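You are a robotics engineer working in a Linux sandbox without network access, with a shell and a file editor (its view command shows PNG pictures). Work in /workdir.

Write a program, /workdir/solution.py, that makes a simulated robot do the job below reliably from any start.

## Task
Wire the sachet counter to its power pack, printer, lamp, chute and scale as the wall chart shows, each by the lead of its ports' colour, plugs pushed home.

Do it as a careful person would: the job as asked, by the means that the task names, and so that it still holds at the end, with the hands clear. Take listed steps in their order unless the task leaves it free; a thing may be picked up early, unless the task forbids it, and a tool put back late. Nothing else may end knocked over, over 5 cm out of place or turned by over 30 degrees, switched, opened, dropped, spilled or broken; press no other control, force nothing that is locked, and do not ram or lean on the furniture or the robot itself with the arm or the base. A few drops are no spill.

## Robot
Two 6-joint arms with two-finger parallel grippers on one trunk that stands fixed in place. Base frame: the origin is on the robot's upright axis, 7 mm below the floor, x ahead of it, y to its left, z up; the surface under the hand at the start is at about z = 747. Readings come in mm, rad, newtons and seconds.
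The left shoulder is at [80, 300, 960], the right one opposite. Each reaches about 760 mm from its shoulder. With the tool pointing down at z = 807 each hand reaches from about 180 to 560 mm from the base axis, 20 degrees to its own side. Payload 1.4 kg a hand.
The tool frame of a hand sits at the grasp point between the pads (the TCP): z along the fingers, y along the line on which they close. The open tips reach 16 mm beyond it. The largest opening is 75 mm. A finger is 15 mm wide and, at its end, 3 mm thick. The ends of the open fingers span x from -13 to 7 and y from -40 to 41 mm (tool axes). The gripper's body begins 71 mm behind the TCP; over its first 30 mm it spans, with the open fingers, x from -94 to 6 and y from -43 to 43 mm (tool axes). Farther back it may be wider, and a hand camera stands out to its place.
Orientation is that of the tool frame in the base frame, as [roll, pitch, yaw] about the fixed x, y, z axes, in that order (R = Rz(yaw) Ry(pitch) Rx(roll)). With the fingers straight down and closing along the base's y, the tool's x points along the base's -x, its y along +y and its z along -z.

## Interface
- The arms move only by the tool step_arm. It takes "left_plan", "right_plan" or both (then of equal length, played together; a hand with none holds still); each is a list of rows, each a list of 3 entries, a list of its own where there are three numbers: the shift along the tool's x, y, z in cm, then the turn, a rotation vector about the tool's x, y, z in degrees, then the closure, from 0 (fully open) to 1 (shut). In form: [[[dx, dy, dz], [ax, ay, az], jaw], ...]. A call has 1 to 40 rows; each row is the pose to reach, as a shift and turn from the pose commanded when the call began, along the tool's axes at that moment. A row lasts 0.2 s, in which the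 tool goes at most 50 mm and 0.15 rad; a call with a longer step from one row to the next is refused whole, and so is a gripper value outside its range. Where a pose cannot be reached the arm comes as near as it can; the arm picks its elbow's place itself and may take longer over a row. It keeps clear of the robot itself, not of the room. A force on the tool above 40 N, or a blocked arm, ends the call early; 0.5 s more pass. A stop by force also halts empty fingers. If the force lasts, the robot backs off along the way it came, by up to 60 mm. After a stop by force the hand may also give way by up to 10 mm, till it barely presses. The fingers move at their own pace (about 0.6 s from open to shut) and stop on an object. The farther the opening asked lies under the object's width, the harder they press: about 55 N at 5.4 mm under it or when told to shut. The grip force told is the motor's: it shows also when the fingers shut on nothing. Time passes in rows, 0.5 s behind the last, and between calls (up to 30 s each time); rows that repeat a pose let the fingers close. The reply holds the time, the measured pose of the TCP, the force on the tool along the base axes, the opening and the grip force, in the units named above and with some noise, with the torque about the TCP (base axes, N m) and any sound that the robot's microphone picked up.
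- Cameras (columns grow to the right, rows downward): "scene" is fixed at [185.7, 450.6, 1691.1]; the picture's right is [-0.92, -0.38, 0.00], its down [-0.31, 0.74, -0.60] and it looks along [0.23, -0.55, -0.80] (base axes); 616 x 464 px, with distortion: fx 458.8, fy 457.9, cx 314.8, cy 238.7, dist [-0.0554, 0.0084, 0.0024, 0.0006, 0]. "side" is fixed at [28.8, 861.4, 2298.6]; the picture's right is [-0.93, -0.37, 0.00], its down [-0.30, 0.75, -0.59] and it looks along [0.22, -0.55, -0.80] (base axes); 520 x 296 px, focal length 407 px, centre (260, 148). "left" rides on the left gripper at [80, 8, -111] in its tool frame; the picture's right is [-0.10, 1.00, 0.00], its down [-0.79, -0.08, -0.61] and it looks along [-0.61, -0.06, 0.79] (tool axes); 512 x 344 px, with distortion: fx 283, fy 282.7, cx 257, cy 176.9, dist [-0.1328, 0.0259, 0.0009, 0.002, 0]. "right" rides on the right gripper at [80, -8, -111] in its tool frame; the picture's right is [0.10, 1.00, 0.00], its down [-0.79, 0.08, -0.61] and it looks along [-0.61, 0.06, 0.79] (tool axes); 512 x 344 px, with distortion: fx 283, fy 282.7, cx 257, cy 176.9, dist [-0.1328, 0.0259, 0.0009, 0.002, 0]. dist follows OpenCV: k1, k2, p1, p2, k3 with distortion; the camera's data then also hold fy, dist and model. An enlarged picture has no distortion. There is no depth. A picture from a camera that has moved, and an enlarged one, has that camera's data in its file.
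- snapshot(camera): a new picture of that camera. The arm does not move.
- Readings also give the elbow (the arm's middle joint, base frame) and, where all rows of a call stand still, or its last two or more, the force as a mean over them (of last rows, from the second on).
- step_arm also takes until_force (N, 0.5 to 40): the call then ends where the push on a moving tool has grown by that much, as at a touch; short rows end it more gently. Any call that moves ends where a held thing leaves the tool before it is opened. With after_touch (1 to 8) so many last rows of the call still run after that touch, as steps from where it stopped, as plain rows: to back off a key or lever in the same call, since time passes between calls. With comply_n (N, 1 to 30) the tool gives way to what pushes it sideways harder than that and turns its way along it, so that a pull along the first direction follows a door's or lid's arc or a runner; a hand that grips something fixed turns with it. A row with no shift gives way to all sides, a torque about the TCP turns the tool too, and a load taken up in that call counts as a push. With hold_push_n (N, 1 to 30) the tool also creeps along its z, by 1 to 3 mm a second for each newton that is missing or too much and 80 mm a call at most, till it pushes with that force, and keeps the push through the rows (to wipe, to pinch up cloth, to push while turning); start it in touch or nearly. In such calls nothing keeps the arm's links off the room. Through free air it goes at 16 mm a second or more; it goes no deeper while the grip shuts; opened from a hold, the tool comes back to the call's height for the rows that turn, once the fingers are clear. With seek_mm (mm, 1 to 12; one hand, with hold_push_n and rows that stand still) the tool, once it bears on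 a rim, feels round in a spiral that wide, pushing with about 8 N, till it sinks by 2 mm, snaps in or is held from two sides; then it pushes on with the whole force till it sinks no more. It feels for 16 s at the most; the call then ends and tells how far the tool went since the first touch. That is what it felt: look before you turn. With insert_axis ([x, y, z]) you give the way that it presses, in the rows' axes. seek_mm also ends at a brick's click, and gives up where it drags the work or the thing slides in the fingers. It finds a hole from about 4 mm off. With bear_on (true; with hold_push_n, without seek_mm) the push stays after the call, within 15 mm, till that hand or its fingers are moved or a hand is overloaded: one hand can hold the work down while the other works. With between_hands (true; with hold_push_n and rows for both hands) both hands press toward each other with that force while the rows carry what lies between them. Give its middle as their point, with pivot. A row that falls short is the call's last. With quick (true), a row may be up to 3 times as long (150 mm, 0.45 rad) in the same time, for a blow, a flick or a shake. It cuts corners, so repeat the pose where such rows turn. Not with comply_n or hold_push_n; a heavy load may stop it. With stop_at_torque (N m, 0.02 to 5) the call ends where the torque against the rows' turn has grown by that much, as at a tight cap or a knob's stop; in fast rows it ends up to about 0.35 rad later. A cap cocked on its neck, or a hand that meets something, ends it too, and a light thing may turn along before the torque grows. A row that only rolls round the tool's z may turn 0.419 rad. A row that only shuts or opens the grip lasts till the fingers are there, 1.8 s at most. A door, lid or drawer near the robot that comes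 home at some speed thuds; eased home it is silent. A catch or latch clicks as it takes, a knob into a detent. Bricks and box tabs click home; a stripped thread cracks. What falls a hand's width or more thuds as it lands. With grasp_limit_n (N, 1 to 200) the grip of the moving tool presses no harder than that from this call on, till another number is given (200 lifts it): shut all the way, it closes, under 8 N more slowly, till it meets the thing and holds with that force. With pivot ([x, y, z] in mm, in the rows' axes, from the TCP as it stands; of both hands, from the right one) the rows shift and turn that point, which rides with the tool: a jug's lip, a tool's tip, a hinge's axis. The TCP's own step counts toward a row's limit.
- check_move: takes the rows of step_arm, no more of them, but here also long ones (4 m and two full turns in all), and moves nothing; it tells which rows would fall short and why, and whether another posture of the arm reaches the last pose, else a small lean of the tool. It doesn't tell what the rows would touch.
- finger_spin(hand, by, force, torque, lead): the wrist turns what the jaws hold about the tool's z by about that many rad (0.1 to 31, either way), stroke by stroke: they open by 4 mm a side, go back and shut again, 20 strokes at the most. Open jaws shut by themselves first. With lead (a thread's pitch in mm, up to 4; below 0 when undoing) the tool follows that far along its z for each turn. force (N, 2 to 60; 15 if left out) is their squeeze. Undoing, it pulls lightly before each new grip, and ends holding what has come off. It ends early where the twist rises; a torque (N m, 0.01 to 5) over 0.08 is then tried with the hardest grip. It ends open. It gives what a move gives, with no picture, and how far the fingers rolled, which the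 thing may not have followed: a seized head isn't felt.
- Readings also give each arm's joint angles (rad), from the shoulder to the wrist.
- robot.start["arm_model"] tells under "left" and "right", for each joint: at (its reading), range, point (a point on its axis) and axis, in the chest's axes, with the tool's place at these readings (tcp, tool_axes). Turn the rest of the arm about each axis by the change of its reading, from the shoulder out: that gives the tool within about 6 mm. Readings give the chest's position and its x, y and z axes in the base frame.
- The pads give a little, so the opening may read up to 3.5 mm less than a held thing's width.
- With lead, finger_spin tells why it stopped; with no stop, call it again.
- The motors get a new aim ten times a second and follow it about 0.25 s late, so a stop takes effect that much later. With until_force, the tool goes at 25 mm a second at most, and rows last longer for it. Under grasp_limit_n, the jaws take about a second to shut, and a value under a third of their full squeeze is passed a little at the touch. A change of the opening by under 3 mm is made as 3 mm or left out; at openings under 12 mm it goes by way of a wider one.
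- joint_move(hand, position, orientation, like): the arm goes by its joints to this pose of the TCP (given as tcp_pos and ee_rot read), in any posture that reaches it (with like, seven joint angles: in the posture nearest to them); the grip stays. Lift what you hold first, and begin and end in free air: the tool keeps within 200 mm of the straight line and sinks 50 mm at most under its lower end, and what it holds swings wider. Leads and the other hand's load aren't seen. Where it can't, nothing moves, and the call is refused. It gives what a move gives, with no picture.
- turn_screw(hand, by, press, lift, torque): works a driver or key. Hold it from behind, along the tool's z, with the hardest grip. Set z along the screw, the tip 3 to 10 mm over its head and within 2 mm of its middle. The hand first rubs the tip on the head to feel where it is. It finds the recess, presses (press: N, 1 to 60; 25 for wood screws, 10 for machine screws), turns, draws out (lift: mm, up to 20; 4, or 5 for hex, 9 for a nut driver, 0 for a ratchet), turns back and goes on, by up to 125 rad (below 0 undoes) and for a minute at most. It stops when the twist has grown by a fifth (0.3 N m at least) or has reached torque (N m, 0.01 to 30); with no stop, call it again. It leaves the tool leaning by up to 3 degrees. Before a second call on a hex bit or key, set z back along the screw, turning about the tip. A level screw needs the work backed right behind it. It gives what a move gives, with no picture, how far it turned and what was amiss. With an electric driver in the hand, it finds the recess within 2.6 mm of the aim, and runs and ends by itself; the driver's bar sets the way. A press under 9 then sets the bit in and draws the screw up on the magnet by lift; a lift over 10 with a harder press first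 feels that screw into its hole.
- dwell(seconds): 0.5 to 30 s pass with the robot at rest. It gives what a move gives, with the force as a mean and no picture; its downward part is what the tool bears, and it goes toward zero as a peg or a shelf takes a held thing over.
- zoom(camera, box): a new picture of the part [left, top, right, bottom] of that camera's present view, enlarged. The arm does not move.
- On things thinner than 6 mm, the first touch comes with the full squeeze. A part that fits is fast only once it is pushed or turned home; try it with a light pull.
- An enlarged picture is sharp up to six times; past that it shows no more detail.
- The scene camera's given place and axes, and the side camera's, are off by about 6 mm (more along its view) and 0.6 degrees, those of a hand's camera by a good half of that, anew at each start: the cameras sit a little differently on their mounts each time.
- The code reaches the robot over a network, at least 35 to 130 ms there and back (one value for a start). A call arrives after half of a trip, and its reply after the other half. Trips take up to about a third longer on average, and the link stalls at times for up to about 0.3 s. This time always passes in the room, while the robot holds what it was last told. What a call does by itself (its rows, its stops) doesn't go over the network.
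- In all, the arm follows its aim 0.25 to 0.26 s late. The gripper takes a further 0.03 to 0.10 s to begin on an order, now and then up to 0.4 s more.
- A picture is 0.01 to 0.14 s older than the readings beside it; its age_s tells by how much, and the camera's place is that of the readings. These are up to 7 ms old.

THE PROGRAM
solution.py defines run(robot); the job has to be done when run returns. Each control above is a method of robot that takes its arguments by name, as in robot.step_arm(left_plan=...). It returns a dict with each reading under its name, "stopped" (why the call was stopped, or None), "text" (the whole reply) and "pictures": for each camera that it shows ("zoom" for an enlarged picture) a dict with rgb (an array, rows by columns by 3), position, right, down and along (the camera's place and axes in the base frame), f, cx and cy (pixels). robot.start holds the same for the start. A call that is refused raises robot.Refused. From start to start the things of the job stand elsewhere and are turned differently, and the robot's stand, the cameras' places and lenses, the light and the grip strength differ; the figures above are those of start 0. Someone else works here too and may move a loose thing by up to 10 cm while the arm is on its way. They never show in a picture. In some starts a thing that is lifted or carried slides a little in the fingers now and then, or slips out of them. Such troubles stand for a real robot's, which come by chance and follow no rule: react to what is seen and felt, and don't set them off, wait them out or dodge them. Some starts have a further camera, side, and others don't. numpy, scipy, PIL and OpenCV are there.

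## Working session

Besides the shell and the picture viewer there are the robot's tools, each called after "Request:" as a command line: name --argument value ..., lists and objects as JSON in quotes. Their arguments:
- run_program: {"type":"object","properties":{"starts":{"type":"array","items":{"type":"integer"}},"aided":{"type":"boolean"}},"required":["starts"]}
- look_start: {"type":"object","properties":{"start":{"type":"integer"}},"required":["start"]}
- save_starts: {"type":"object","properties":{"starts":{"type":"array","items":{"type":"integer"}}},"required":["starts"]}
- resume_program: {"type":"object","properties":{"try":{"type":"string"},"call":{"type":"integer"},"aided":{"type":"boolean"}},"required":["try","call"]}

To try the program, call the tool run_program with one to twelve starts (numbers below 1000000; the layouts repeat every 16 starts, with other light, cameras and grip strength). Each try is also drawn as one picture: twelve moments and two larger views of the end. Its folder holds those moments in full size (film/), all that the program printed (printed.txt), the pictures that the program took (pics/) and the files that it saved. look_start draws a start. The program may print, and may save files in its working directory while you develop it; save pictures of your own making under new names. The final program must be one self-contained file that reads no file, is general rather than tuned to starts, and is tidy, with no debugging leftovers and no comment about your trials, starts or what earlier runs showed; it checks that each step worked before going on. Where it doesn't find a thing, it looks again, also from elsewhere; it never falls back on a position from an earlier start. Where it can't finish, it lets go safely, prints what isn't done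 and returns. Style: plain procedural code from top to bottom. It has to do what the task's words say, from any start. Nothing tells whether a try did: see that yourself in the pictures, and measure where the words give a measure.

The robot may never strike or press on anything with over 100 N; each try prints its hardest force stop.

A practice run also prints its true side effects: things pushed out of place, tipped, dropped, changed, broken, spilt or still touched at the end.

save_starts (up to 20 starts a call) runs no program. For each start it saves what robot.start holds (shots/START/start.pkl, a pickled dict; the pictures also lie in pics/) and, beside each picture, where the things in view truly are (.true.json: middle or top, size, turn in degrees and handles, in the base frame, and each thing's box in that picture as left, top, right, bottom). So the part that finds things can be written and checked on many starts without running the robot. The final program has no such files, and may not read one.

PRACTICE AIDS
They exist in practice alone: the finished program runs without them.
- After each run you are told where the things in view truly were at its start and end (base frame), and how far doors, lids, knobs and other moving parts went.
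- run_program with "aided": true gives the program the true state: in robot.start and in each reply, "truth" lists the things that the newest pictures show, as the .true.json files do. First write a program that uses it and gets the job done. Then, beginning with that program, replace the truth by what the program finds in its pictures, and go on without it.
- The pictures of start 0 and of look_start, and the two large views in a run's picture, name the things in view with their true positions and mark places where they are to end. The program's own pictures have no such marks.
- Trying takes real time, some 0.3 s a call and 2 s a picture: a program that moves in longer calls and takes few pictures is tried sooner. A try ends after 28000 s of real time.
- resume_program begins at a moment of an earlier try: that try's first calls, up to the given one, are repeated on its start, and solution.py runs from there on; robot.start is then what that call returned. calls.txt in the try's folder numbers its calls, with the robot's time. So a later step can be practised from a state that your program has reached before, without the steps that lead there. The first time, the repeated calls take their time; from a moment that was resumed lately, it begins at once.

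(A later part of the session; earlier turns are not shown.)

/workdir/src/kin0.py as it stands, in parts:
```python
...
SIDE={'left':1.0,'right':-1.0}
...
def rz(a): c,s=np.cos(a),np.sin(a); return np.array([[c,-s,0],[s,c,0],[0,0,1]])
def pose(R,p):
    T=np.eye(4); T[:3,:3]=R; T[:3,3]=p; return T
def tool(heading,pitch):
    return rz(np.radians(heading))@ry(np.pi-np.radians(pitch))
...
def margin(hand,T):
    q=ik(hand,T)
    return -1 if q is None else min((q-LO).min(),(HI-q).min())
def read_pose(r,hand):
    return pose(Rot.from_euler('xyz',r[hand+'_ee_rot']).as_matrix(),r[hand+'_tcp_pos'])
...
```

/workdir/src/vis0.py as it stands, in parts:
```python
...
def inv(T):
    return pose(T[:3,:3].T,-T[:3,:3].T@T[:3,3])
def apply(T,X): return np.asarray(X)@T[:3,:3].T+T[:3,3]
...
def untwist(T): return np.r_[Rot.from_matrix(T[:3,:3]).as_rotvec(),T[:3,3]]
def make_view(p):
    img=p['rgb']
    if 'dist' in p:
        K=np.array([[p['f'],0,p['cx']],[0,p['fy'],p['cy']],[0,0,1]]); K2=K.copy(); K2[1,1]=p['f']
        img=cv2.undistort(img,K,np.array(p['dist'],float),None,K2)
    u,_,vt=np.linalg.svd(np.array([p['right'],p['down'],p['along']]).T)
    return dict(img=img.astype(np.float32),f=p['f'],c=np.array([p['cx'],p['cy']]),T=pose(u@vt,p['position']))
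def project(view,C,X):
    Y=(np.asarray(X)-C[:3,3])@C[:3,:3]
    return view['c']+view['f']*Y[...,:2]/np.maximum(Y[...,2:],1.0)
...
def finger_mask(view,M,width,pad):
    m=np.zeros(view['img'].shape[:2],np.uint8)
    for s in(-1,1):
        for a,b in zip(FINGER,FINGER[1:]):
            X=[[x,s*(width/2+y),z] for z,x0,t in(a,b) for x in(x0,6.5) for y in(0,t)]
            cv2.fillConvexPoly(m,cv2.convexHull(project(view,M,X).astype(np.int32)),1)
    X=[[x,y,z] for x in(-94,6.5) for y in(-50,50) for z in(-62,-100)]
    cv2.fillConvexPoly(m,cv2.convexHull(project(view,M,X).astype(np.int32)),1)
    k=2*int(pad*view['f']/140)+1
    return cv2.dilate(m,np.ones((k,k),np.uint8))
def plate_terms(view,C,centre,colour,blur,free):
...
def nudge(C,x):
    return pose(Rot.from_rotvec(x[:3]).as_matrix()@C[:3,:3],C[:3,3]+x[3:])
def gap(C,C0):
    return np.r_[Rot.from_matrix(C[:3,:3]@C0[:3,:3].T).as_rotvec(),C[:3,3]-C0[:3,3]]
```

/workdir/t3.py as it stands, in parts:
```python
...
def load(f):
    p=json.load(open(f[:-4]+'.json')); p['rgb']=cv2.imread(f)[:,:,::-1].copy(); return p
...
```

View /workdir/v/m.png

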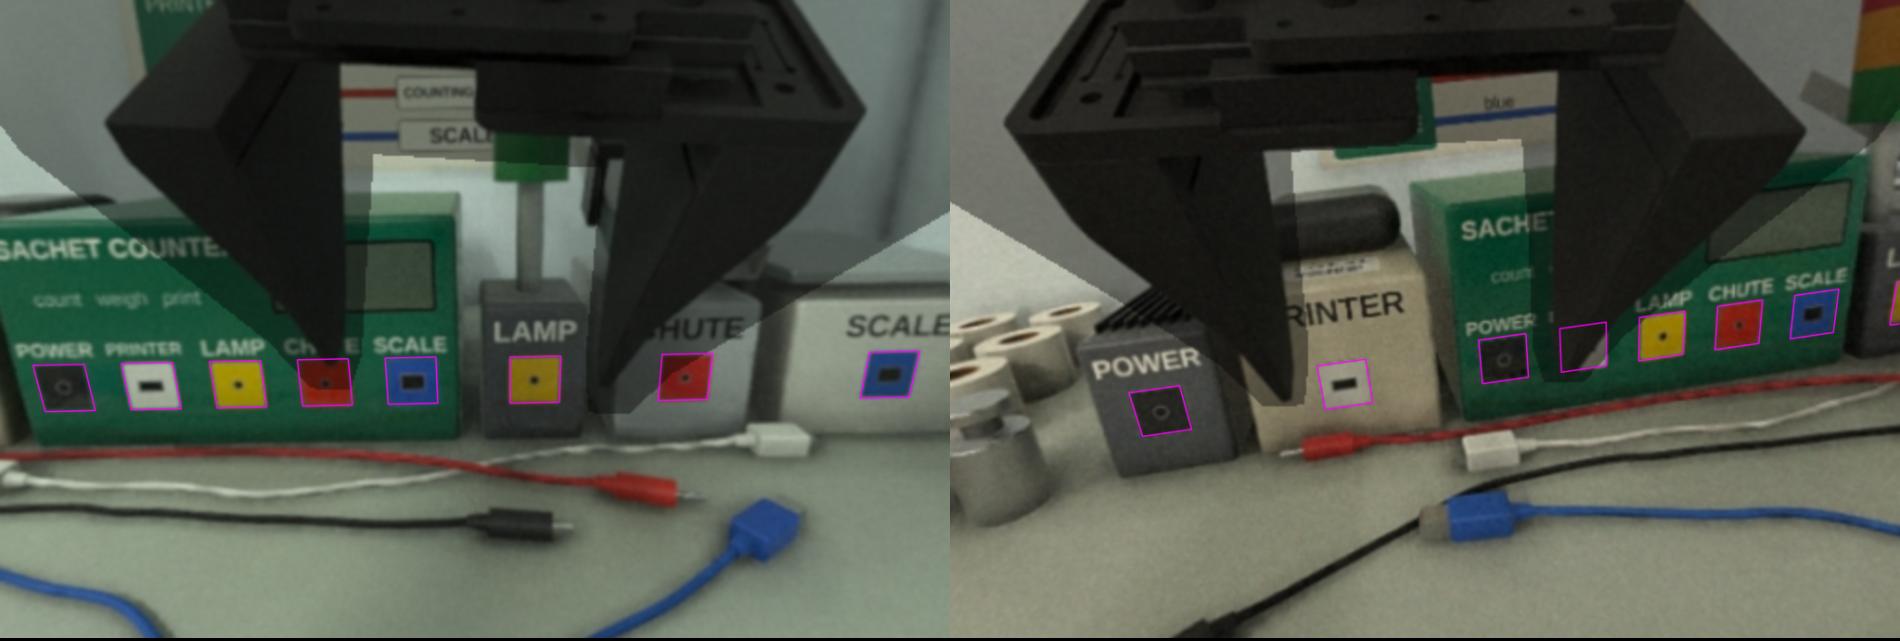

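Request:
save_starts --starts '[100,101,102,103,104,105,106,107,108,109,110,111,112,113,114,115]'

```text
shots/100: start.pkl, pics/000_scene.true.json, pics/000_right.true.json, pics/000_left.true.json, pics/000_side.true.json
shots/101: start.pkl, pics/000_scene.true.json, pics/000_right.true.json, pics/000_left.true.json, pics/000_side.true.json
shots/102: start.pkl, pics/000_scene.true.json, pics/000_right.true.json, pics/000_left.true.json, pics/000_side.true.json
shots/103: start.pkl, pics/000_scene.true.json, pics/000_right.true.json, pics/000_left.true.json, pics/000_side.true.json
shots/104: start.pkl, pics/000_scene.true.json, pics/000_right.true.json, pics/000_left.true.json, pics/000_side.true.json
shots/105: start.pkl, pics/000_scene.true.json, pics/000_right.true.json, pics/000_left.true.json, pics/000_side.true.json
shots/106: start.pkl, pics/000_scene.true.json, pics/000_right.true.json, pics/000_left.true.json, pics/000_side.true.json
shots/107: start.pkl, pics/000_scene.true.json, pics/000_right.true.json, pics/000_left.true.json, pics/000_side.true.json
shots/108: start.pkl, pics/000_scene.true.json, pics/000_right.true.json, pics/000_left.true.json, pics/000_side.true.json
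shots/109: start.pkl, pics/000_scene.true.json, pics/000_right.true.json, pics/000_left.true.json, pics/000_side.true.json
shots/110: start.pkl, pics/000_scene.true.json, pics/000_right.true.json, pics/000_left.true.json, pics/000_side.true.json
shots/111: start.pkl, pics/000_scene.true.json, pics/000_right.true.json, pics/000_left.true.json, pics/000_side.true.json
shots/112: start.pkl, pics/000_scene.true.json, pics/000_right.true.json, pics/000_left.true.json, pics/000_side.true.json
shots/113: start.pkl, pics/000_scene.true.json, pics/000_right.true.json, pics/000_left.true.json, pics/000_side.true.json
shots/114: start.pkl, pics/000_scene.true.json, pics/000_right.true.json, pics/000_left.true.json, pics/000_side.true.json
shots/115: start.pkl, pics/000_scene.true.json, pics/000_right.true.json, pics/000_left.true.json, pics/000_side.true.json
```

```bash
cd /workdir && python3 - <<'E'
import json,glob,pickle,numpy as np
for s in list(range(0,16,3))+list(range(100,116)):
    T={}
    for f in glob.glob(f'shots/{s}/pics/*.true.json'):
        for t in json.load(open(f))['things']:
            if 'size' in t: T[t['name']]=t
    d=pickle.load(open(f'shots/{s}/start.pkl','rb'))
    p=d['pictures']['left']
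    print(s,s%16,{k[:3]:[int(x) for x in t['size']] for k,t in sorted(T.items())},T['red plug']['centre'],len(d['pictures']),p['f'],p['cx'],p['cy'],p['rgb'].shape[:2],d['left_tcp_pos'],d['right_tcp_pos'])
E
```

```text
0 0 {'bla': [13, 13, 48], 'blu': [17, 13, 51], 'lar': [39, 39, 64], 'red': [13, 13, 52], 'whi': [17, 13, 47], 'yel': [13, 13, 52]} [375.0, -354.0, 753.0] 4 283.0 257.0 176.9 (344, 512) [397.3, 296.6, 885.7] [306.8, -303.5, 884.1]
3 3 {'bla': [13, 13, 48], 'blu': [17, 13, 51], 'lar': [39, 39, 64], 'red': [13, 13, 52], 'whi': [17, 13, 47], 'yel': [13, 13, 52]} [472.0, -161.0, 746.0] 4 283.0 257.0 176.9 (344, 512) [397.9, 300.3, 885.3] [243.8, -473.0, 1033.7]
6 6 {'bla': [13, 13, 48], 'blu': [17, 13, 51], 'lar': [39, 39, 64], 'red': [13, 13, 52], 'whi': [17, 13, 47], 'yel': [13, 13, 52]} [543.0, -203.0, 749.0] 4 283.0 257.0 176.9 (344, 512) [389.2, 297.3, 891.0] [399.4, -300.7, 884.8]
9 9 {'bla': [13, 13, 48], 'blu': [17, 13, 51], 'lar': [39, 39, 64], 'red': [13, 13, 52], 'whi': [17, 13, 47], 'yel': [13, 13, 52]} [429.0, -29.0, 742.0] 4 283.0 257.0 176.9 (344, 512) [318.1, 234.8, 1030.4] [394.0, -300.4, 884.7]
12 12 {'bla': [13, 13, 48], 'blu': [17, 13, 51], 'lar': [39, 39, 64], 'red': [13, 13, 52], 'whi': [17, 13, 47], 'yel': [13, 13, 52]} [409.0, -304.0, 752.0] 4 283.0 257.0 176.9 (344, 512) [400.7, 300.7, 886.2] [398.1, -300.4, 884.5]
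15 15 {'bla': [13, 13, 48], 'blu': [17, 13, 51], 'lar': [39, 39, 64], 'red': [13, 13, 52], 'sma': [29, 29, 47], 'whi': [17, 13, 47], 'yel': [13, 13, 52]} [452.0, -305.0, 752.0] 4 283.0 257.0 176.9 (344, 512) [398.7, 302.6, 885.8] [398.9, -299.9, 884.5]
100 4 {'bla': [13, 13, 48], 'blu': [17, 13, 51], 'lar': [39, 39, 64], 'red': [13, 13, 52], 'whi': [17, 13, 47], 'yel': [13, 13, 52]} [455.0, -169.0, 743.0] 4 283.0 257.0 176.9 (344, 512) [294.2, 160.1, 1030.6] [251.3, -111.0, 1031.1]
101 5 {'bla': [13, 13, 48], 'blu': [17, 13, 51], 'lar': [39, 39, 64], 'red': [13, 13, 52], 'whi': [17, 13, 47], 'yel': [13, 13, 52]} [435.0, -155.0, 749.0] 4 283.0 257.0 176.9 (344, 512) [397.0, 304.4, 886.4] [398.1, -304.1, 884.7]
102 6 {'bla': [13, 13, 48], 'blu': [17, 13, 51], 'lar': [39, 39, 64], 'red': [13, 13, 52], 'whi': [17, 13, 47], 'yel': [13, 13, 52]} [543.0, -203.0, 749.0] 4 283.0 257.0 176.9 (344, 512) [390.6, 299.7, 892.9] [399.7, -301.3, 884.9]
103 7 {'bla': [13, 13, 48], 'blu': [17, 13, 51], 'lar': [39, 39, 64], 'red': [13, 13, 52], 'whi': [17, 13, 47], 'yel': [13, 13, 52]} [548.0, -115.0, 755.0] 4 283.0 257.0 176.9 (344, 512) [399.7, 301.4, 884.3] [398.6, -297.1, 884.6]
104 8 {'bla': [13, 13, 48], 'blu': [17, 13, 51], 'lar': [39, 39, 64], 'red': [13, 13, 52], 'whi': [17, 13, 47], 'yel': [13, 13, 52]} [432.0, -293.0, 745.0] 4 283.0 257.0 176.9 (344, 512) [306.7, 296.9, 1031.8] [281.3, -179.3, 1032.6]
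105 9 {'bla': [13, 13, 48], 'blu': [17, 13, 51], 'red': [13, 13, 52], 'whi': [17, 13, 47], 'yel': [13, 13, 52]} [429.0, -29.0, 742.0] 4 283.0 257.0 176.9 (344, 512) [279.3, 187.6, 1029.9] [394.5, -300.4, 884.3]
106 10 {'bla': [13, 13, 48], 'blu': [17, 13, 51], 'red': [13, 13, 52], 'whi': [17, 13, 47], 'yel': [13, 13, 52]} [408.0, -70.0, 737.0] 4 283.0 257.0 176.9 (344, 512) [303.0, 147.5, 1026.0] [281.1, -440.3, 1023.6]
107 11 {'bla': [13, 13, 48], 'blu': [17, 13, 51], 'lar': [39, 39, 64], 'red': [13, 13, 52], 'whi': [17, 13, 47], 'yel': [13, 13, 52]} [501.0, -291.0, 749.0] 4 283.0 257.0 176.9 (344, 512) [394.6, 298.8, 888.8] [399.1, -303.2, 884.5]
108 12 {'bla': [13, 13, 48], 'blu': [17, 13, 51], 'lar': [39, 39, 64], 'red': [13, 13, 52], 'whi': [17, 13, 47], 'yel': [13, 13, 52]} [409.0, -304.0, 752.0] 4 283.0 257.0 176.9 (344, 512) [400.5, 303.6, 886.2] [398.1, -304.4, 885.0]
109 13 {'bla': [13, 13, 48], 'blu': [17, 13, 51], 'lar': [39, 39, 64], 'red': [13, 13, 52], 'whi': [17, 13, 47], 'yel': [13, 13, 52]} [434.0, -168.0, 743.0] 4 283.0 257.0 176.9 (344, 512) [297.6, 156.8, 1030.7] [399.2, -302.9, 885.2]
110 14 {'bla': [13, 13, 48], 'blu': [17, 13, 51], 'lar': [39, 39, 64], 'red': [13, 13, 52], 'whi': [17, 13, 47], 'yel': [13, 13, 52]} [359.0, -293.0, 751.0] 4 283.0 257.0 176.9 (344, 512) [398.3, 298.5, 887.5] [398.6, -298.9, 885.9]
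111 15 {'bla': [13, 13, 48], 'blu': [17, 13, 51], 'lar': [39, 39, 64], 'red': [13, 13, 52], 'whi': [17, 13, 47], 'yel': [13, 13, 52]} [452.0, -305.0, 752.0] 4 283.0 257.0 176.9 (344, 512) [398.6, 304.7, 885.9] [398.7, -304.4, 884.4]
112 0 {'bla': [13, 13, 48], 'blu': [17, 13, 51], 'lar': [39, 39, 64], 'red': [13, 13, 52], 'whi': [17, 13, 47], 'yel': [13, 13, 52]} [375.0, -354.0, 753.0] 4 283.0 257.0 176.9 (344, 512) [397.1, 296.5, 885.5] [306.9, -303.4, 884.4]
113 1 {'bla': [13, 13, 48], 'blu': [17, 13, 51], 'lar': [39, 39, 64], 'red': [13, 13, 52], 'whi': [17, 13, 47], 'yel': [13, 13, 52]} [525.0, -208.0, 738.0] 4 283.0 257.0 176.9 (344, 512) [306.7, 300.4, 1027.6] [249.5, -476.9, 1025.8]
114 2 {'bla': [13, 13, 48], 'blu': [17, 13, 51], 'lar': [39, 39, 64], 'red': [13, 13, 52], 'whi': [17, 13, 47], 'yel': [13, 13, 52]} [426.0, -229.0, 746.0] 4 283.0 257.0 176.9 (344, 512) [398.9, 299.8, 884.9] [234.2, -482.5, 1033.7]
115 3 {'bla': [13, 13, 48], 'blu': [17, 13, 51], 'lar': [39, 39, 64], 'red': [13, 13, 52], 'whi': [17, 13, 47], 'yel': [13, 13, 52]} [472.0, -161.0, 746.0] 4 283.0 257.0 176.9 (344, 512) [397.8, 300.7, 888.4] [392.5, -300.5, 886.9]
```

```bash
cd /workdir && sed -i 's/^FINGER=.*/FINGER=[(16,-5,3),(-3,-26,8),(-30,-58,20),(-50,-94,28),(-65,-94,28)]/; s/for y in(-50,50) for z in(-62,-100)/for y in(-45,45) for z in(-64,-100)/' src/vis0.py && cat > src/mot0.py <<'E'
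S={}
COLS=['black','white','black','white','yellow','red','blue','yellow','red','blue']
def note(r):
    extra=[l for l in r['text'].split('\n') if not l.startswith(('left_','right_','t:','chest','left joints','right joints'))]
    if extra: print('   >>',extra)
def call(name,**k):
    r=getattr(S['robot'],name)(**k); note(r); S['r']=r; return r
def jm(h,T):
    call('joint_move',hand=h, position=list(map(float,T[:3,3])), orientation=list(Rot.from_matrix(T[:3,:3]).as_euler('xyz')))
    S['cmd'][h]=T
def play(h,Ts,**k):
    for i in range(0,len(Ts),20):
        part=Ts[i:i+20]; rows=[]
        for T in part:
            x=untwist(inv(S['cmd'][h])@T); rows.append([list(x[3:]/10),list(np.degrees(x[:3])),S['jaw'][h]])
        r=call('step_arm',**{h+'_plan':rows},**k); S['cmd'][h]=part[-1]
        if r['stopped'] or 'out of reach' in r['text']:
            S['cmd'][h]=read_pose(r,h); break
    return r
def line(A,B,mm=30,rad=0.12):
    x=gap(B,A); n=int(max(np.linalg.norm(x[3:])/mm,np.linalg.norm(x[:3])/rad))+1
    return [nudge(A,x*k/n) for k in range(1,n+1)]
def go(h,T,hold=1,mm=30,**k):
    Ts=line(S['cmd'][h],T,mm)
    if min(margin(h,A) for A in Ts)<0.03: print('unreachable',h,T[:3,3]); return None
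    return play(h,Ts+[T]*hold,**k)
def here(h): return read_pose(S['r'],h)
def look(h,box=(0,0,512,344),tag=''):
    p=S['robot'].zoom(camera=h,box=list(box))['pictures']['zoom']
    S['data'].append(dict(hand=h,tag=tag,pic=p,r={k:v for k,v in S['r'].items() if k not in('pictures','text')},cmd=S['cmd'].get(h),box=box))
    return prep(S['data'][-1])
def prep(d):
    v=make_view(d['pic']); h=d['hand']
    if h in SIDE:
        v['M']=inv(read_pose(d['r'],h))@v['T']
        v['free']=(1-finger_mask(v,v['M'],d['r'][h+'_width'],4)).astype(np.float32)
    else: v['free']=np.ones(v['img'].shape[:2],np.float32)
    return v
def fit(v,C,P,cols,blurs,H0):
    C0=C
    for blur in blurs:
        ts=[plate_terms(v,C,p,c,blur,v['free']) for p,c in zip(P,cols)]
        good=[t for t in ts if t and (blur>0 or t['quality']>0.5)]
        H=H0+sum(t['H'] for t in good); b=sum(t['b'] for t in good)-H0@gap(C,C0)
        C=nudge(C,np.linalg.solve(H,b))
    return C,ts,H
def find_trio(v):
    from scipy.optimize import least_squares
    import itertools
    hsv=cv2.cvtColor(cv2.GaussianBlur(v['img'],(0,0),0.8)/255,cv2.COLOR_RGB2HSV); found=[]
    for hue in (47,2,223):
        m=((np.abs((hsv[...,0]-hue+180)%360-180)<20)&(hsv[...,1]>0.45)&(v['free']>0)).astype(np.uint8)
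        bl=[]
        for c in cv2.findContours(m,cv2.RETR_EXTERNAL,cv2.CHAIN_APPROX_NONE)[0]:
            a=cv2.contourArea(c)
            if a>50 and a>0.85*cv2.contourArea(cv2.convexHull(c)):
                mo=cv2.moments(c); bl.append((np.array([mo['m10'],mo['m01']])/a,np.sqrt(a)))
        found.append(bl)
    P=np.array([[0,y,0] for y in (0,-50,-100,50,100)],float); best=None
    for tr in itertools.product(*found):
        uv=np.array([t[0] for t in tr]); sp=np.linalg.norm(uv[0]-uv[2])/2
        if np.linalg.norm(uv[1]-(uv[0]+uv[2])/2)>0.15*sp or not 1.3<sp/tr[1][1]<2.5: continue
        X=apply(v['T'],np.r_[(uv[0]-v['c'])/v['f'],1]*v['f']*50/sp)
        C0=v['T'].copy(); C0[:3,3]-=X
        s=least_squares(lambda a:np.r_[(project(v,nudge(C0,a),P[:3])-uv).ravel()*3,a/[.1,.05,.2,100,100,100]],np.zeros(6),x_scale=[.01]*3+[1]*3)
        H0=np.diag([100,100,100,1e-4,1e-4,1e-4]); cols=['yellow','red','blue','white','black']
        C,ts,H=fit(v,nudge(C0,s.x),P[:4],cols,[2,2,1],H0)
        C,ts,H=fit(v,C,P,cols,[1,0,0],H0)
        q=sum(t['quality'] for t in ts if t)
        if best is None or q>best[0]: best=(q,C)
    return best
def begin(robot):
    S.update(robot=robot,r=robot.start,cmd={h:read_pose(robot.start,h) for h in SIDE},jaw={h:0.0 for h in SIDE},data=[])
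    S['park']={h:pose(tool(0,20),[300,340*SIDE[h],1020]) for h in SIDE}
    for h in SIDE:
        T=S['cmd'][h].copy(); T[0,3]=min(T[0,3],300); T[2,3]=max(T[2,3],980)
        go(h,T)
    for h in SIDE:
        jm(h,S['park'][h])
def find_bench(h='left'):
    S['jaw'][h]=0.8
    go(h,pose(tool(0,42),[330,90*SIDE[h],930]))
    v=look(h,(40,0,472,290),'survey'); q,C=find_trio(v)
    B=v['T']@inv(C); yaw=np.arctan2(B[1,0],B[0,0])
    print('bench',q,B[:3,3],np.degrees(Rot.from_matrix(B[:3,:3]).as_rotvec()))
    B=pose(rz(yaw),v['T'][:3,3]-rz(yaw)@C[:3,3]); print(B[:3,3])
    return B
E
cat > src/e3.py <<'E'
def run(robot):
    np.set_printoptions(precision=2,suppress=True,linewidth=170)
    rng=np.random.default_rng(1); begin(robot); Bs={}
    try:
      for h in SIDE:
        s=SIDE[h]
        S['jaw'][h]=0
        go(h,pose(tool(0,0),[300,60*s,880])); look(h,(110,60,402,256),'fingers')
        S['jaw'][h]=0.8
        go(h,S['cmd'][h],3); look(h,(170,95,342,211),'fingers')
        for y in [330,150,-30]:
            if go(h,pose(tool(0,0),[310,y*s,1000])): look(h,tag='top')
        B=Bs[h]=find_bench(h)
        for y in ([300,197,100,0,-100] if s>0 else [-378,-259,-171,-100,0,100]):
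            if go(h,B@pose(tool(0,48),[-70,y,35])): look(h,(40,0,472,290),'port'); look(h,(170,60,342,176),'portz')
        for i in range(26):
            p=np.array([rng.uniform(-220,-120),s*rng.uniform(-100,300),rng.uniform(45,90)])
            hd=np.degrees(np.arctan2(-p[1],-p[0]))*0.7+rng.uniform(-35,35)
            T=B@pose(tool(hd,rng.uniform(20,50))@rz(rng.uniform(-.1,.1)),p)
            if margin(h,T)<0.1 or T[0,3]<290: continue
            if go(h,T): look(h,(40,0,472,290),'err')
        T0=B@pose(tool(0,48),[-70,0,35]); go(h,T0)
        for ax in range(3):
            for d in [4,8,12,8,4,0]:
                T=T0.copy(); T[ax,3]+=d; go(h,T,0); look(h,(80,0,432,236),'hyst')
        go(h,pose(tool(0,20),[300,100*s,950]))
        go(h,S['park'][h])
      p=robot.start['pictures']['scene']; v=make_view(p)
      for y in (-220,0,170):
        uv=project(v,v['T'],apply(Bs['left'],[[x,y+dy,z] for x in(-100,0) for dy in(-190,190) for z in(-40,40)]))
        look('scene',[int(a) for a in np.clip(np.r_[uv.min(0),uv.max(0)],0,[616,464,616,464])],'scene')
    finally:
      pickle.dump((S['data'],Bs),open('data.pkl','wb'))
E
cat src/kin0.py src/vis0.py src/mot0.py src/e3.py > solution.py
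cat > t5.py <<'E'
exec(open('solution.py').read())
data,fr=pickle.load(open('runs/005_start2/data.pkl','rb'))
for i in (4,41): print(find_trio(prep(data[i])))
E
python3 t5.py
```

```text
(np.float64(3.7169926709307277), array([[ 1.27591302e-01,  3.03136106e-01,  9.44366963e-01,
        -2.79789263e+02],
       [ 9.86609267e-01, -1.36326880e-01, -8.95384580e-02,
         1.71881325e+02],
       [ 1.01600262e-01,  9.43145526e-01, -3.16471015e-01,
         1.32600400e+02],
       [ 0.00000000e+00,  0.00000000e+00,  0.00000000e+00,
         1.00000000e+00]]))
None
```

Request:
run_program --starts '[0,5,7,27,44,61]' --aided true

```text
start 0: the program ran to its end; ended at 152 s after 192 calls; force stops 0; side effects: none; picture: runs/007_start0/film.png
truly, at the start (base frame, mm): black lead middle [291.0, 24.0, 750.0]; black plug middle [366.0, 216.0, 753.0], turned -2.0 degrees; black plug middle [212.0, -173.0, 753.0], turned 161.0 degrees; white lead middle [375.0, 27.0, 749.0]; white plug middle [389.0, 238.0, 753.0], turned 11.0 degrees; white plug middle [320.0, -181.0, 753.0], turned 169.0 degrees; yellow lead middle [230.0, -98.0, 750.0]; yellow plug middle [181.0, -308.0, 753.0], turned 180.0 degrees; red lead middle [397.0, -138.0, 749.0]; red plug middle [445.0, 74.0, 753.0], turned -13.0 degrees; red plug middle [375.0, -354.0, 753.0], turned -180.0 degrees; blue lead middle [286.0, -120.0, 749.0]; blue plug middle [343.0, 85.0, 753.0], turned -8.0 degrees; blue plug middle [281.0, -327.0, 753.0], turned -162.0 degrees; large check weight middle [531.0, 323.0, 779.0], turned -12.0 degrees; large check weight middle [541.0, 376.0, 779.0], turned -12.0 degrees
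truly, at the end (base frame, mm): black lead middle [291.0, 24.0, 750.0]; black plug middle [366.0, 216.0, 753.0], turned -2.0 degrees; black plug middle [212.0, -173.0, 753.0], turned 161.0 degrees; white lead middle [375.0, 27.0, 749.0]; white plug middle [389.0, 238.0, 753.0], turned 11.0 degrees; white plug middle [320.0, -181.0, 753.0], turned 169.0 degrees; yellow lead middle [230.0, -98.0, 750.0]; yellow plug middle [274.0, 112.0, 753.0], turned 3.0 degrees; yellow plug middle [181.0, -308.0, 753.0], turned 180.0 degrees; red lead middle [397.0, -138.0, 749.0]; red plug middle [445.0, 74.0, 753.0], turned -13.0 degrees; red plug middle [375.0, -354.0, 753.0], turned -180.0 degrees; blue lead middle [286.0, -120.0, 749.0]; blue plug middle [343.0, 85.0, 753.0], turned -8.0 degrees; blue plug middle [281.0, -327.0, 753.0], turned -162.0 degrees; large check weight middle [531.0, 323.0, 779.0], turned -12.0 degrees
unreachable left [ 310.  -30. 1000.]
bench 4.720256484640096 [462.94 -40.61 781.66] [  1.58   0.36 -10.43]
[463.62 -45.4  786.63]
unreachable right [ 310.   30. 1000.]
bench 4.70912952906978 [462.94 -68.35 783.21] [ -2.33   0.56 -12.25]
[465.4  -61.52 788.34]
   >> ["right hand out of reach, approached as far as the arm can: row 10 (row 10: the arm would meet the robot's body; short by 21.0 mm and 0.017 rad)"]

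start 5: the program ran to its end; ended at 198 s after 228 calls; force stops 0; side effects: none; picture: runs/007_start5/film.png
truly, at the start (base frame, mm): black lead middle [270.0, 15.0, 746.0]; black plug middle [326.0, 224.0, 748.0], turned -14.0 degrees; black plug middle [231.0, -196.0, 748.0], turned 176.0 degrees; white lead middle [397.0, -49.0, 744.0]; white plug middle [421.0, 165.0, 748.0], turned -7.0 degrees; white plug middle [372.0, -263.0, 748.0], turned 173.0 degrees; yellow lead middle [268.0, -96.0, 745.0]; yellow plug middle [279.0, 121.0, 748.0], turned -3.0 degrees; yellow plug middle [228.0, -309.0, 748.0], turned 162.0 degrees; red lead middle [412.0, 37.0, 747.0]; red plug middle [504.0, 226.0, 748.0], turned -28.0 degrees; red plug middle [435.0, -155.0, 749.0], turned -141.0 degrees; blue lead middle [374.0, -92.0, 745.0]; blue plug middle [369.0, 118.0, 748.0], turned 29.0 degrees; blue plug middle [285.0, -267.0, 748.0], turned 107.0 degrees; large check weight middle [528.0, 357.0, 774.0], turned -6.0 degrees
truly, at the end (base frame, mm): black lead middle [270.0, 15.0, 746.0]; black plug middle [326.0, 224.0, 748.0], turned -14.0 degrees; black plug middle [231.0, -196.0, 748.0], turned 176.0 degrees; white lead middle [397.0, -49.0, 744.0]; white plug middle [421.0, 165.0, 748.0], turned -7.0 degrees; white plug middle [372.0, -263.0, 748.0], turned 173.0 degrees; yellow lead middle [268.0, -96.0, 745.0]; yellow plug middle [279.0, 121.0, 748.0], turned -3.0 degrees; yellow plug middle [228.0, -309.0, 748.0], turned 162.0 degrees; red lead middle [412.0, 37.0, 747.0]; red plug middle [504.0, 226.0, 748.0], turned -28.0 degrees; red plug middle [435.0, -155.0, 749.0], turned -141.0 degrees; blue lead middle [374.0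, -92.0, 745.0]; blue plug middle [369.0, 118.0, 748.0], turned 29.0 degrees; blue plug middle [285.0, -267.0, 748.0], turned 107.0 degrees; large check weight middle [528.0, 357.0, 774.0], turned -6.0 degrees
unreachable left [ 310.  -30. 1000.]
bench 4.831471281269415 [499.14 -18.77 776.62] [ 0.02  0.79 -3.65]
[501.61 -18.91 780.88]
unreachable right [ 310.   30. 1000.]
bench 4.7973328760433995 [497.77 -21.93 783.24] [ 2.48  0.9  -6.64]
[500.06 -29.57 783.99]
   >> ["right hand out of reach, approached as far as the arm can: row 2 (row 2: the arm would meet the robot's body; short by 3.0 mm and 0.017 rad)"]

start 7: the program ran to its end; ended at 218 s after 229 calls; force stops 0; side effects: none; picture: runs/007_start7/film.png
truly, at the start (base frame, mm): black lead middle [423.0, 242.0, 753.0]; black plug middle [415.0, 429.0, 755.0], turned 53.0 degrees; black plug middle [317.0, 62.0, 755.0], turned 142.0 degrees; white lead middle [394.0, 228.0, 752.0]; white plug middle [376.0, 422.0, 755.0], turned -21.0 degrees; white plug middle [450.0, 38.0, 755.0], turned -174.0 degrees; yellow lead middle [246.0, 99.0, 751.0]; yellow plug middle [291.0, 270.0, 755.0], turned -64.0 degrees; yellow plug middle [350.0, -77.0, 755.0], turned -126.0 degrees; red lead middle [493.0, 92.0, 751.0]; red plug middle [494.0, 308.0, 755.0], turned -4.0 degrees; red plug middle [548.0, -115.0, 755.0], turned -153.0 degrees; blue lead middle [375.0, 150.0, 751.0]; blue plug middle [289.0, 341.0, 755.0], turned 43.0 degrees; blue plug middle [433.0, -53.0, 755.0], turned -142.0 degrees; large check weight middle [457.0, 573.0, 780.0], turned 9.0 degrees
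truly, at the end (base frame, mm): black lead middle [423.0, 242.0, 753.0]; black plug middle [415.0, 429.0, 755.0], turned 53.0 degrees; black plug middle [317.0, 62.0, 755.0], turned 142.0 degrees; white lead middle [394.0, 228.0, 752.0]; white plug middle [376.0, 422.0, 755.0], turned -21.0 degrees; white plug middle [450.0, 38.0, 755.0], turned -174.0 degrees; yellow lead middle [246.0, 99.0, 751.0]; yellow plug middle [291.0, 270.0, 755.0], turned -64.0 degrees; yellow plug middle [350.0, -77.0, 755.0], turned -126.0 degrees; red lead middle [493.0, 92.0, 751.0]; red plug middle [494.0, 308.0, 755.0], turned -4.0 degrees; red plug middle [548.0, -115.0, 755.0], turned -153.0 degrees; blue lead middle [375.0, 150.0, 751.0]; blue plug middle [289.0, 341.0, 755.0], turned 43.0 degrees; blue plug middle [433.0, -53.0, 755.0], turned -142.0 degrees; large check weight middle [457.0, 573.0, 780.0], turned 9.0 degrees
unreachable left [ 310.  -30. 1000.]
bench 4.81026213224946 [528.45 163.54 810.11] [-4.63 -3.64  9.14]
[517.36 176.11 792.58]
unreachable right [ 310.   30. 1000.]
bench 3.8024761091215167 [530.77 192.94 792.52] [1.92 0.54 7.2 ]
[532.69 187.37 786.87]
unreachable right [450.69 277.79 821.87]

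start 27: the program ran to its end; ended at 234 s after 242 calls; force stops 0; side effects: none; picture: runs/007_start27/film.png
truly, at the start (base frame, mm): black lead middle [384.0, 93.0, 746.0]; black plug middle [364.0, 287.0, 749.0], turned -18.0 degrees; black plug middle [351.0, -115.0, 750.0], turned 157.0 degrees; white lead middle [438.0, 28.0, 745.0]; white plug middle [438.0, 221.0, 750.0], turned -29.0 degrees; white plug middle [419.0, -183.0, 749.0], turned 162.0 degrees; yellow lead middle [281.0, -45.0, 745.0]; yellow plug middle [254.0, 169.0, 749.0], turned -11.0 degrees; yellow plug middle [312.0, -260.0, 749.0], turned -170.0 degrees; red lead middle [503.0, -73.0, 745.0]; red plug middle [506.0, 145.0, 749.0], turned -1.0 degrees; red plug middle [501.0, -291.0, 749.0], turned 178.0 degrees; blue lead middle [380.0, -7.0, 746.0]; blue plug middle [408.0, 208.0, 750.0], turned -12.0 degrees; blue plug middle [374.0, -224.0, 749.0], turned -180.0 degrees; large check weight middle [511.0, 410.0, 775.0], turned 2.0 degrees
truly, at the end (base frame, mm): black lead middle [384.0, 93.0, 746.0]; black plug middle [364.0, 287.0, 749.0], turned -18.0 degrees; black plug middle [351.0, -115.0, 750.0], turned 157.0 degrees; white lead middle [438.0, 28.0, 745.0]; white plug middle [438.0, 221.0, 750.0], turned -29.0 degrees; white plug middle [419.0, -183.0, 749.0], turned 162.0 degrees; yellow lead middle [281.0, -45.0, 745.0]; yellow plug middle [254.0, 169.0, 749.0], turned -11.0 degrees; yellow plug middle [312.0, -260.0, 749.0], turned -170.0 degrees; red lead middle [503.0, -73.0, 745.0]; red plug middle [506.0, 145.0, 749.0], turned -1.0 degrees; red plug middle [501.0, -291.0, 749.0], turned 178.0 degrees; blue lead middle [380.0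, -7.0, 746.0]; blue plug middle [408.0, 208.0, 750.0], turned -12.0 degrees; blue plug middle [374.0, -224.0, 749.0], turned -180.0 degrees; large check weight middle [511.0, 410.0, 775.0], turned 2.0 degrees
unreachable left [ 310.  -30. 1000.]
bench 4.816938175282328 [536.85  34.14 770.47] [1.06 1.38 3.01]
[541.36  30.94 780.01]
unreachable right [ 310.   30. 1000.]
bench 4.805787034918909 [538.3   27.25 790.76] [ 0.1  -1.15  1.69]
[534.84  26.88 783.69]

start 44: the program ran to its end; ended at 176 s after 214 calls; force stops 0; side effects: none; picture: runs/007_start44/film.png
truly, at the start (base frame, mm): black lead middle [342.0, 70.0, 749.0]; black plug middle [375.0, 283.0, 752.0], turned -9.0 degrees; black plug middle [308.0, -143.0, 752.0], turned 171.0 degrees; white lead middle [406.0, -111.0, 748.0]; white plug middle [390.0, 103.0, 752.0], turned 8.0 degrees; white plug middle [387.0, -325.0, 752.0], turned 171.0 degrees; yellow lead middle [270.0, -100.0, 748.0]; yellow plug middle [269.0, 115.0, 752.0], turned -12.0 degrees; yellow plug middle [293.0, -314.0, 752.0], turned 178.0 degrees; red lead middle [452.0, -95.0, 748.0]; red plug middle [431.0, 116.0, 752.0], turned 27.0 degrees; red plug middle [409.0, -304.0, 752.0], turned 161.0 degrees; blue lead middle [348.0, -20.0, 750.0]; blue plug middle [306.0, 181.0, 752.0], turned 22.0 degrees; blue plug middle [347.0, -230.0, 752.0], turned 174.0 degrees; large check weight middle [461.0, 370.0, 777.0], turned 3.0 degrees
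truly, at the end (base frame, mm): black lead middle [342.0, 70.0, 749.0]; black plug middle [375.0, 283.0, 752.0], turned -9.0 degrees; black plug middle [308.0, -143.0, 752.0], turned 171.0 degrees; white lead middle [406.0, -111.0, 748.0]; white plug middle [390.0, 103.0, 752.0], turned 8.0 degrees; white plug middle [387.0, -325.0, 752.0], turned 171.0 degrees; yellow lead middle [270.0, -100.0, 748.0]; yellow plug middle [269.0, 115.0, 752.0], turned -12.0 degrees; yellow plug middle [293.0, -314.0, 752.0], turned 178.0 degrees; red lead middle [452.0, -95.0, 748.0]; red plug middle [431.0, 116.0, 752.0], turned 27.0 degrees; red plug middle [409.0, -304.0, 752.0], turned 161.0 degrees; blue lead middle [348.0, -20.0, 750.0]; blue plug middle [306.0, 181.0, 752.0], turned 22.0 degrees; blue plug middle [347.0, -230.0, 752.0], turned 174.0 degrees; large check weight middle [461.0, 370.0, 777.0], turned 3.0 degrees
unreachable left [ 310.  -30. 1000.]
bench 4.560695483098922 [488.33 -33.69 805.24] [-2.09 -2.62  1.93]
[480.91 -27.65 787.42]
unreachable right [ 310.   30. 1000.]
bench 4.73334405276861 [492.29 -16.89 787.6 ] [-0.88 -0.61  3.1 ]
[490.37 -14.26 785.62]

start 61: the program ran to its end; ended at 163 s after 195 calls; force stops 0; side effects: none; picture: runs/007_start61/film.png
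truly, at the start (base frame, mm): black lead middle [317.0, 108.0, 739.0]; black plug middle [268.0, 310.0, 743.0], turned 28.0 degrees; black plug middle [315.0, -105.0, 743.0], turned -177.0 degrees; white lead middle [382.0, 210.0, 739.0]; white plug middle [305.0, 409.0, 743.0], turned 17.0 degrees; white plug middle [402.0, 6.0, 743.0], turned 164.0 degrees; yellow lead middle [272.0, 1.0, 739.0]; yellow plug middle [227.0, 214.0, 743.0], turned 8.0 degrees; yellow plug middle [306.0, -214.0, 743.0], turned -171.0 degrees; red lead middle [439.0, 50.0, 739.0]; red plug middle [418.0, 266.0, 743.0], turned 14.0 degrees; red plug middle [434.0, -168.0, 743.0], turned -179.0 degrees; blue lead middle [343.0, -3.0, 739.0]; blue plug middle [341.0, 211.0, 743.0], turned 2.0 degrees; blue plug middle [413.0, -196.0, 743.0], turned -137.0 degrees; large check weight middle [432.0, 499.0, 769.0], turned 6.0 degrees
truly, at the end (base frame, mm): black lead middle [317.0, 108.0, 739.0]; black plug middle [268.0, 310.0, 743.0], turned 28.0 degrees; black plug middle [315.0, -105.0, 743.0], turned -177.0 degrees; white lead middle [382.0, 210.0, 739.0]; white plug middle [305.0, 409.0, 743.0], turned 17.0 degrees; white plug middle [402.0, 6.0, 743.0], turned 164.0 degrees; yellow lead middle [272.0, 1.0, 739.0]; yellow plug middle [227.0, 214.0, 743.0], turned 8.0 degrees; yellow plug middle [306.0, -214.0, 743.0], turned -171.0 degrees; red lead middle [439.0, 50.0, 739.0]; red plug middle [418.0, 266.0, 743.0], turned 14.0 degrees; red plug middle [434.0, -168.0, 743.0], turned -179.0 degrees; blue lead middle [343.0, -3.0, 739.0]; blue plug middle [341.0, 211.0, 743.0], turned 2.0 degrees; blue plug middle [413.0, -196.0, 743.0], turned -137.0 degrees; large check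 weight middle [432.0, 499.0, 769.0], turned 6.0 degrees
unreachable left [ 300.   232.4 1031.4]
unreachable left [ 310.  -30. 1000.]
bench 4.675949549697677 [470.66  99.35 784.51] [-1.56 -0.92  4.57]
[467.65 104.08 779.87]
unreachable right [ 310.   30. 1000.]
bench 3.8327277689547254 [462.8  125.66 790.71] [ 1.59 -0.7   7.26]
[461.02 120.65 781.62]
   >> ["right hand out of reach, approached as far as the arm can: row 4 (row 4: the arm would meet the robot's body; short by 10.0 mm and 0.017 rad)"]
```

```bash
cd /workdir && cat > t6.py <<'E'
exec(open('solution.py').read())
np.set_printoptions(precision=2,suppress=True,linewidth=170)
from scipy.optimize import least_squares
P=np.array([[0,y,0] for y in [303,197,100,50,0,-50,-100,-170.5,-258,-378]],float)
views=[]
def search(v,C):
    best=None
    for dy in np.arange(-.07,.071,.035):
      for dz in np.arange(-.05,.051,.05):
        C1,ts,H=fit(v,nudge(C,np.array([0,dz,dy,0,0,0])),P,COLS,[3,3,2],np.diag([1e3,1e3,1e3,.02,.02,.02]))
        q=sum(t['quality']**3 for t in ts if t)
        if best is None or q>best[0]: best=(q,C1)
    return best[1]
for s in [0,5,7,27,44,61]:
    data,Bs=pickle.load(open(f'runs/007_start{s}/data.pkl','rb'))
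    for h in SIDE:
        E=None
        for d in data:
            if d['hand']!=h or d['tag'] in('top','fingers'): continue
            v=prep(d); C0=inv(Bs[h])@v['T']
            if d['tag']=='survey': C=find_trio(v)[1]
            else: C=C0@E
            H0=np.diag([1e3,1e3,1e3,.02,.02,.02])
            for attempt in (0,1):
                C1,ts,H=fit(v,search(v,C) if attempt else C,P,COLS,[4,3,2,1,0,0],H0)
                qs=[t['quality'] for t in ts if t]
                if qs and np.mean(qs)>0.75: break
            else:
                continue
            if len(qs)>=3: E=inv(C0)@C1
            v['img']=v['img'].astype(np.uint8); v['free']=v['free'].astype(np.uint8)
            d['pic']=None
            views.append(dict(s=s,h=h,d=d,v=v,C=C1,B=Bs[h]))
    print(s,len(views),flush=True)
pickle.dump(views,open('views.pkl','wb'))
E
time python3 t6.py
cat > t7.py <<'E'
exec(open('solution.py').read())
np.set_printoptions(precision=2,suppress=True,linewidth=170)
views=pickle.load(open('views.pkl','rb'))
for s in [0,5,7,27,44,61]:
  P=np.array([[0,y,0] for y in [303,197,100,50,0,-50,-100,-170.5,-258,-378]],float)
  vs=[w for w in views if w['s']==s]
  for it,blur in enumerate([1,0.5,0,0,0]):
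    A=np.eye(30)*1e-2; g=np.zeros(30); keep=[]
    for i in (6,7,8,18,19,20): A[i,i]=1e9
    for w in vs:
        v=dict(w['v']); v['img']=v['img'].astype(np.float32); v['free']=v['free'].astype(np.float32)
        H=np.diag([10,10,10,1e-4,1e-4,1e-4]); b=np.zeros(6); X=np.zeros((6,30)); n=0
        for k in range(10):
            t=plate_terms(v,w['C'],P[k],COLS[k],blur,v['free'])
            if t and t['quality']>0.6:
                n+=1;H+=t['H']; b+=t['b']; X[:,3*k:3*k+3]=-t['H'][:,3:]; A[3*k:3*k+3,3*k:3*k+3]+=t['H'][3:,3:]; g[3*k:3*k+3]-=t['b'][3:]
        Hi=np.linalg.inv(H); A-=X.T@Hi@X; g-=X.T@Hi@b; keep.append((Hi,b,X)); w['H']=H; w['n']=n
    dp=np.linalg.solve(A,g); P+=dp.reshape(10,3)
    for w,(Hi,b,X) in zip(vs,keep): w['C']=nudge(w['C'],Hi@(b-X@dp))
  print(s);print(P.T)
pickle.dump(views,open('views.pkl','wb'))
for w in views: w['v']={k:x for k,x in w['v'].items() if k not in('img','free')}
pickle.dump(views,open('poses.pkl','wb'))
E
time python3 t7.py
```

```text
0 83
5 186
7 260
27 364
44 452
61 531
0
[[   0.51    0.06   -0.      0.2     0.45    0.71    0.      1.      2.29    3.68]
 [ 299.37  195.35  100.     49.89   -0.22  -50.29 -100.   -170.53 -258.66 -379.55]
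 [  -0.24   -0.08   -0.     -0.07   -0.15   -0.18    0.     -0.38   -0.81   -1.32]]
5
[[   0.81    0.06   -0.     -0.07    0.19    0.38    0.      0.92    2.12    4.16]
 [ 299.27  195.27  100.     49.81   -0.21  -50.19 -100.   -170.39 -258.46 -379.86]
 [  -0.41   -0.12   -0.     -0.01   -0.07   -0.1     0.     -0.37   -0.78   -1.51]]
7
[[   2.12    0.45   -0.     -0.06    0.17    0.41    0.      1.08    2.35    4.28]
 [ 298.24  194.75  100.     50.09    0.16  -49.91 -100.   -171.06 -260.45 -383.56]
 [  -1.04   -0.29    0.     -0.01   -0.07   -0.1    -0.     -0.35   -0.78   -1.56]]
27
[[   1.48    0.39    0.      0.19    0.41    0.54   -0.      1.08    2.47    4.25]
 [ 300.24  195.57  100.     49.87   -0.23  -50.27 -100.   -170.5  -258.67 -379.52]
 [  -0.72   -0.28   -0.     -0.11   -0.13   -0.14    0.     -0.42   -0.82   -1.48]]
44
[[   1.11    0.2    -0.     -0.02    0.23    0.55    0.      1.04    2.28    4.23]
 [ 298.83  195.07  100.     49.98   -0.02  -50.11 -100.   -170.76 -259.56 -382.33]
 [  -0.48   -0.14   -0.     -0.01   -0.07   -0.13    0.     -0.38   -0.81   -1.52]]
61
[[   1.4     0.45   -0.      0.29    0.61    0.75    0.      1.03    2.27    4.29]
 [ 299.71  195.38  100.     50.05   -0.03  -50.17 -100.   -170.69 -259.16 -381.29]
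 [  -0.53   -0.22    0.     -0.13   -0.19   -0.21   -0.     -0.38   -0.85   -1.73]]
real	3m17.997s
user	6m28.787s
sys	0m4.229s

real	0m52.659s
user	1m43.874s
sys	0m0.430s
```

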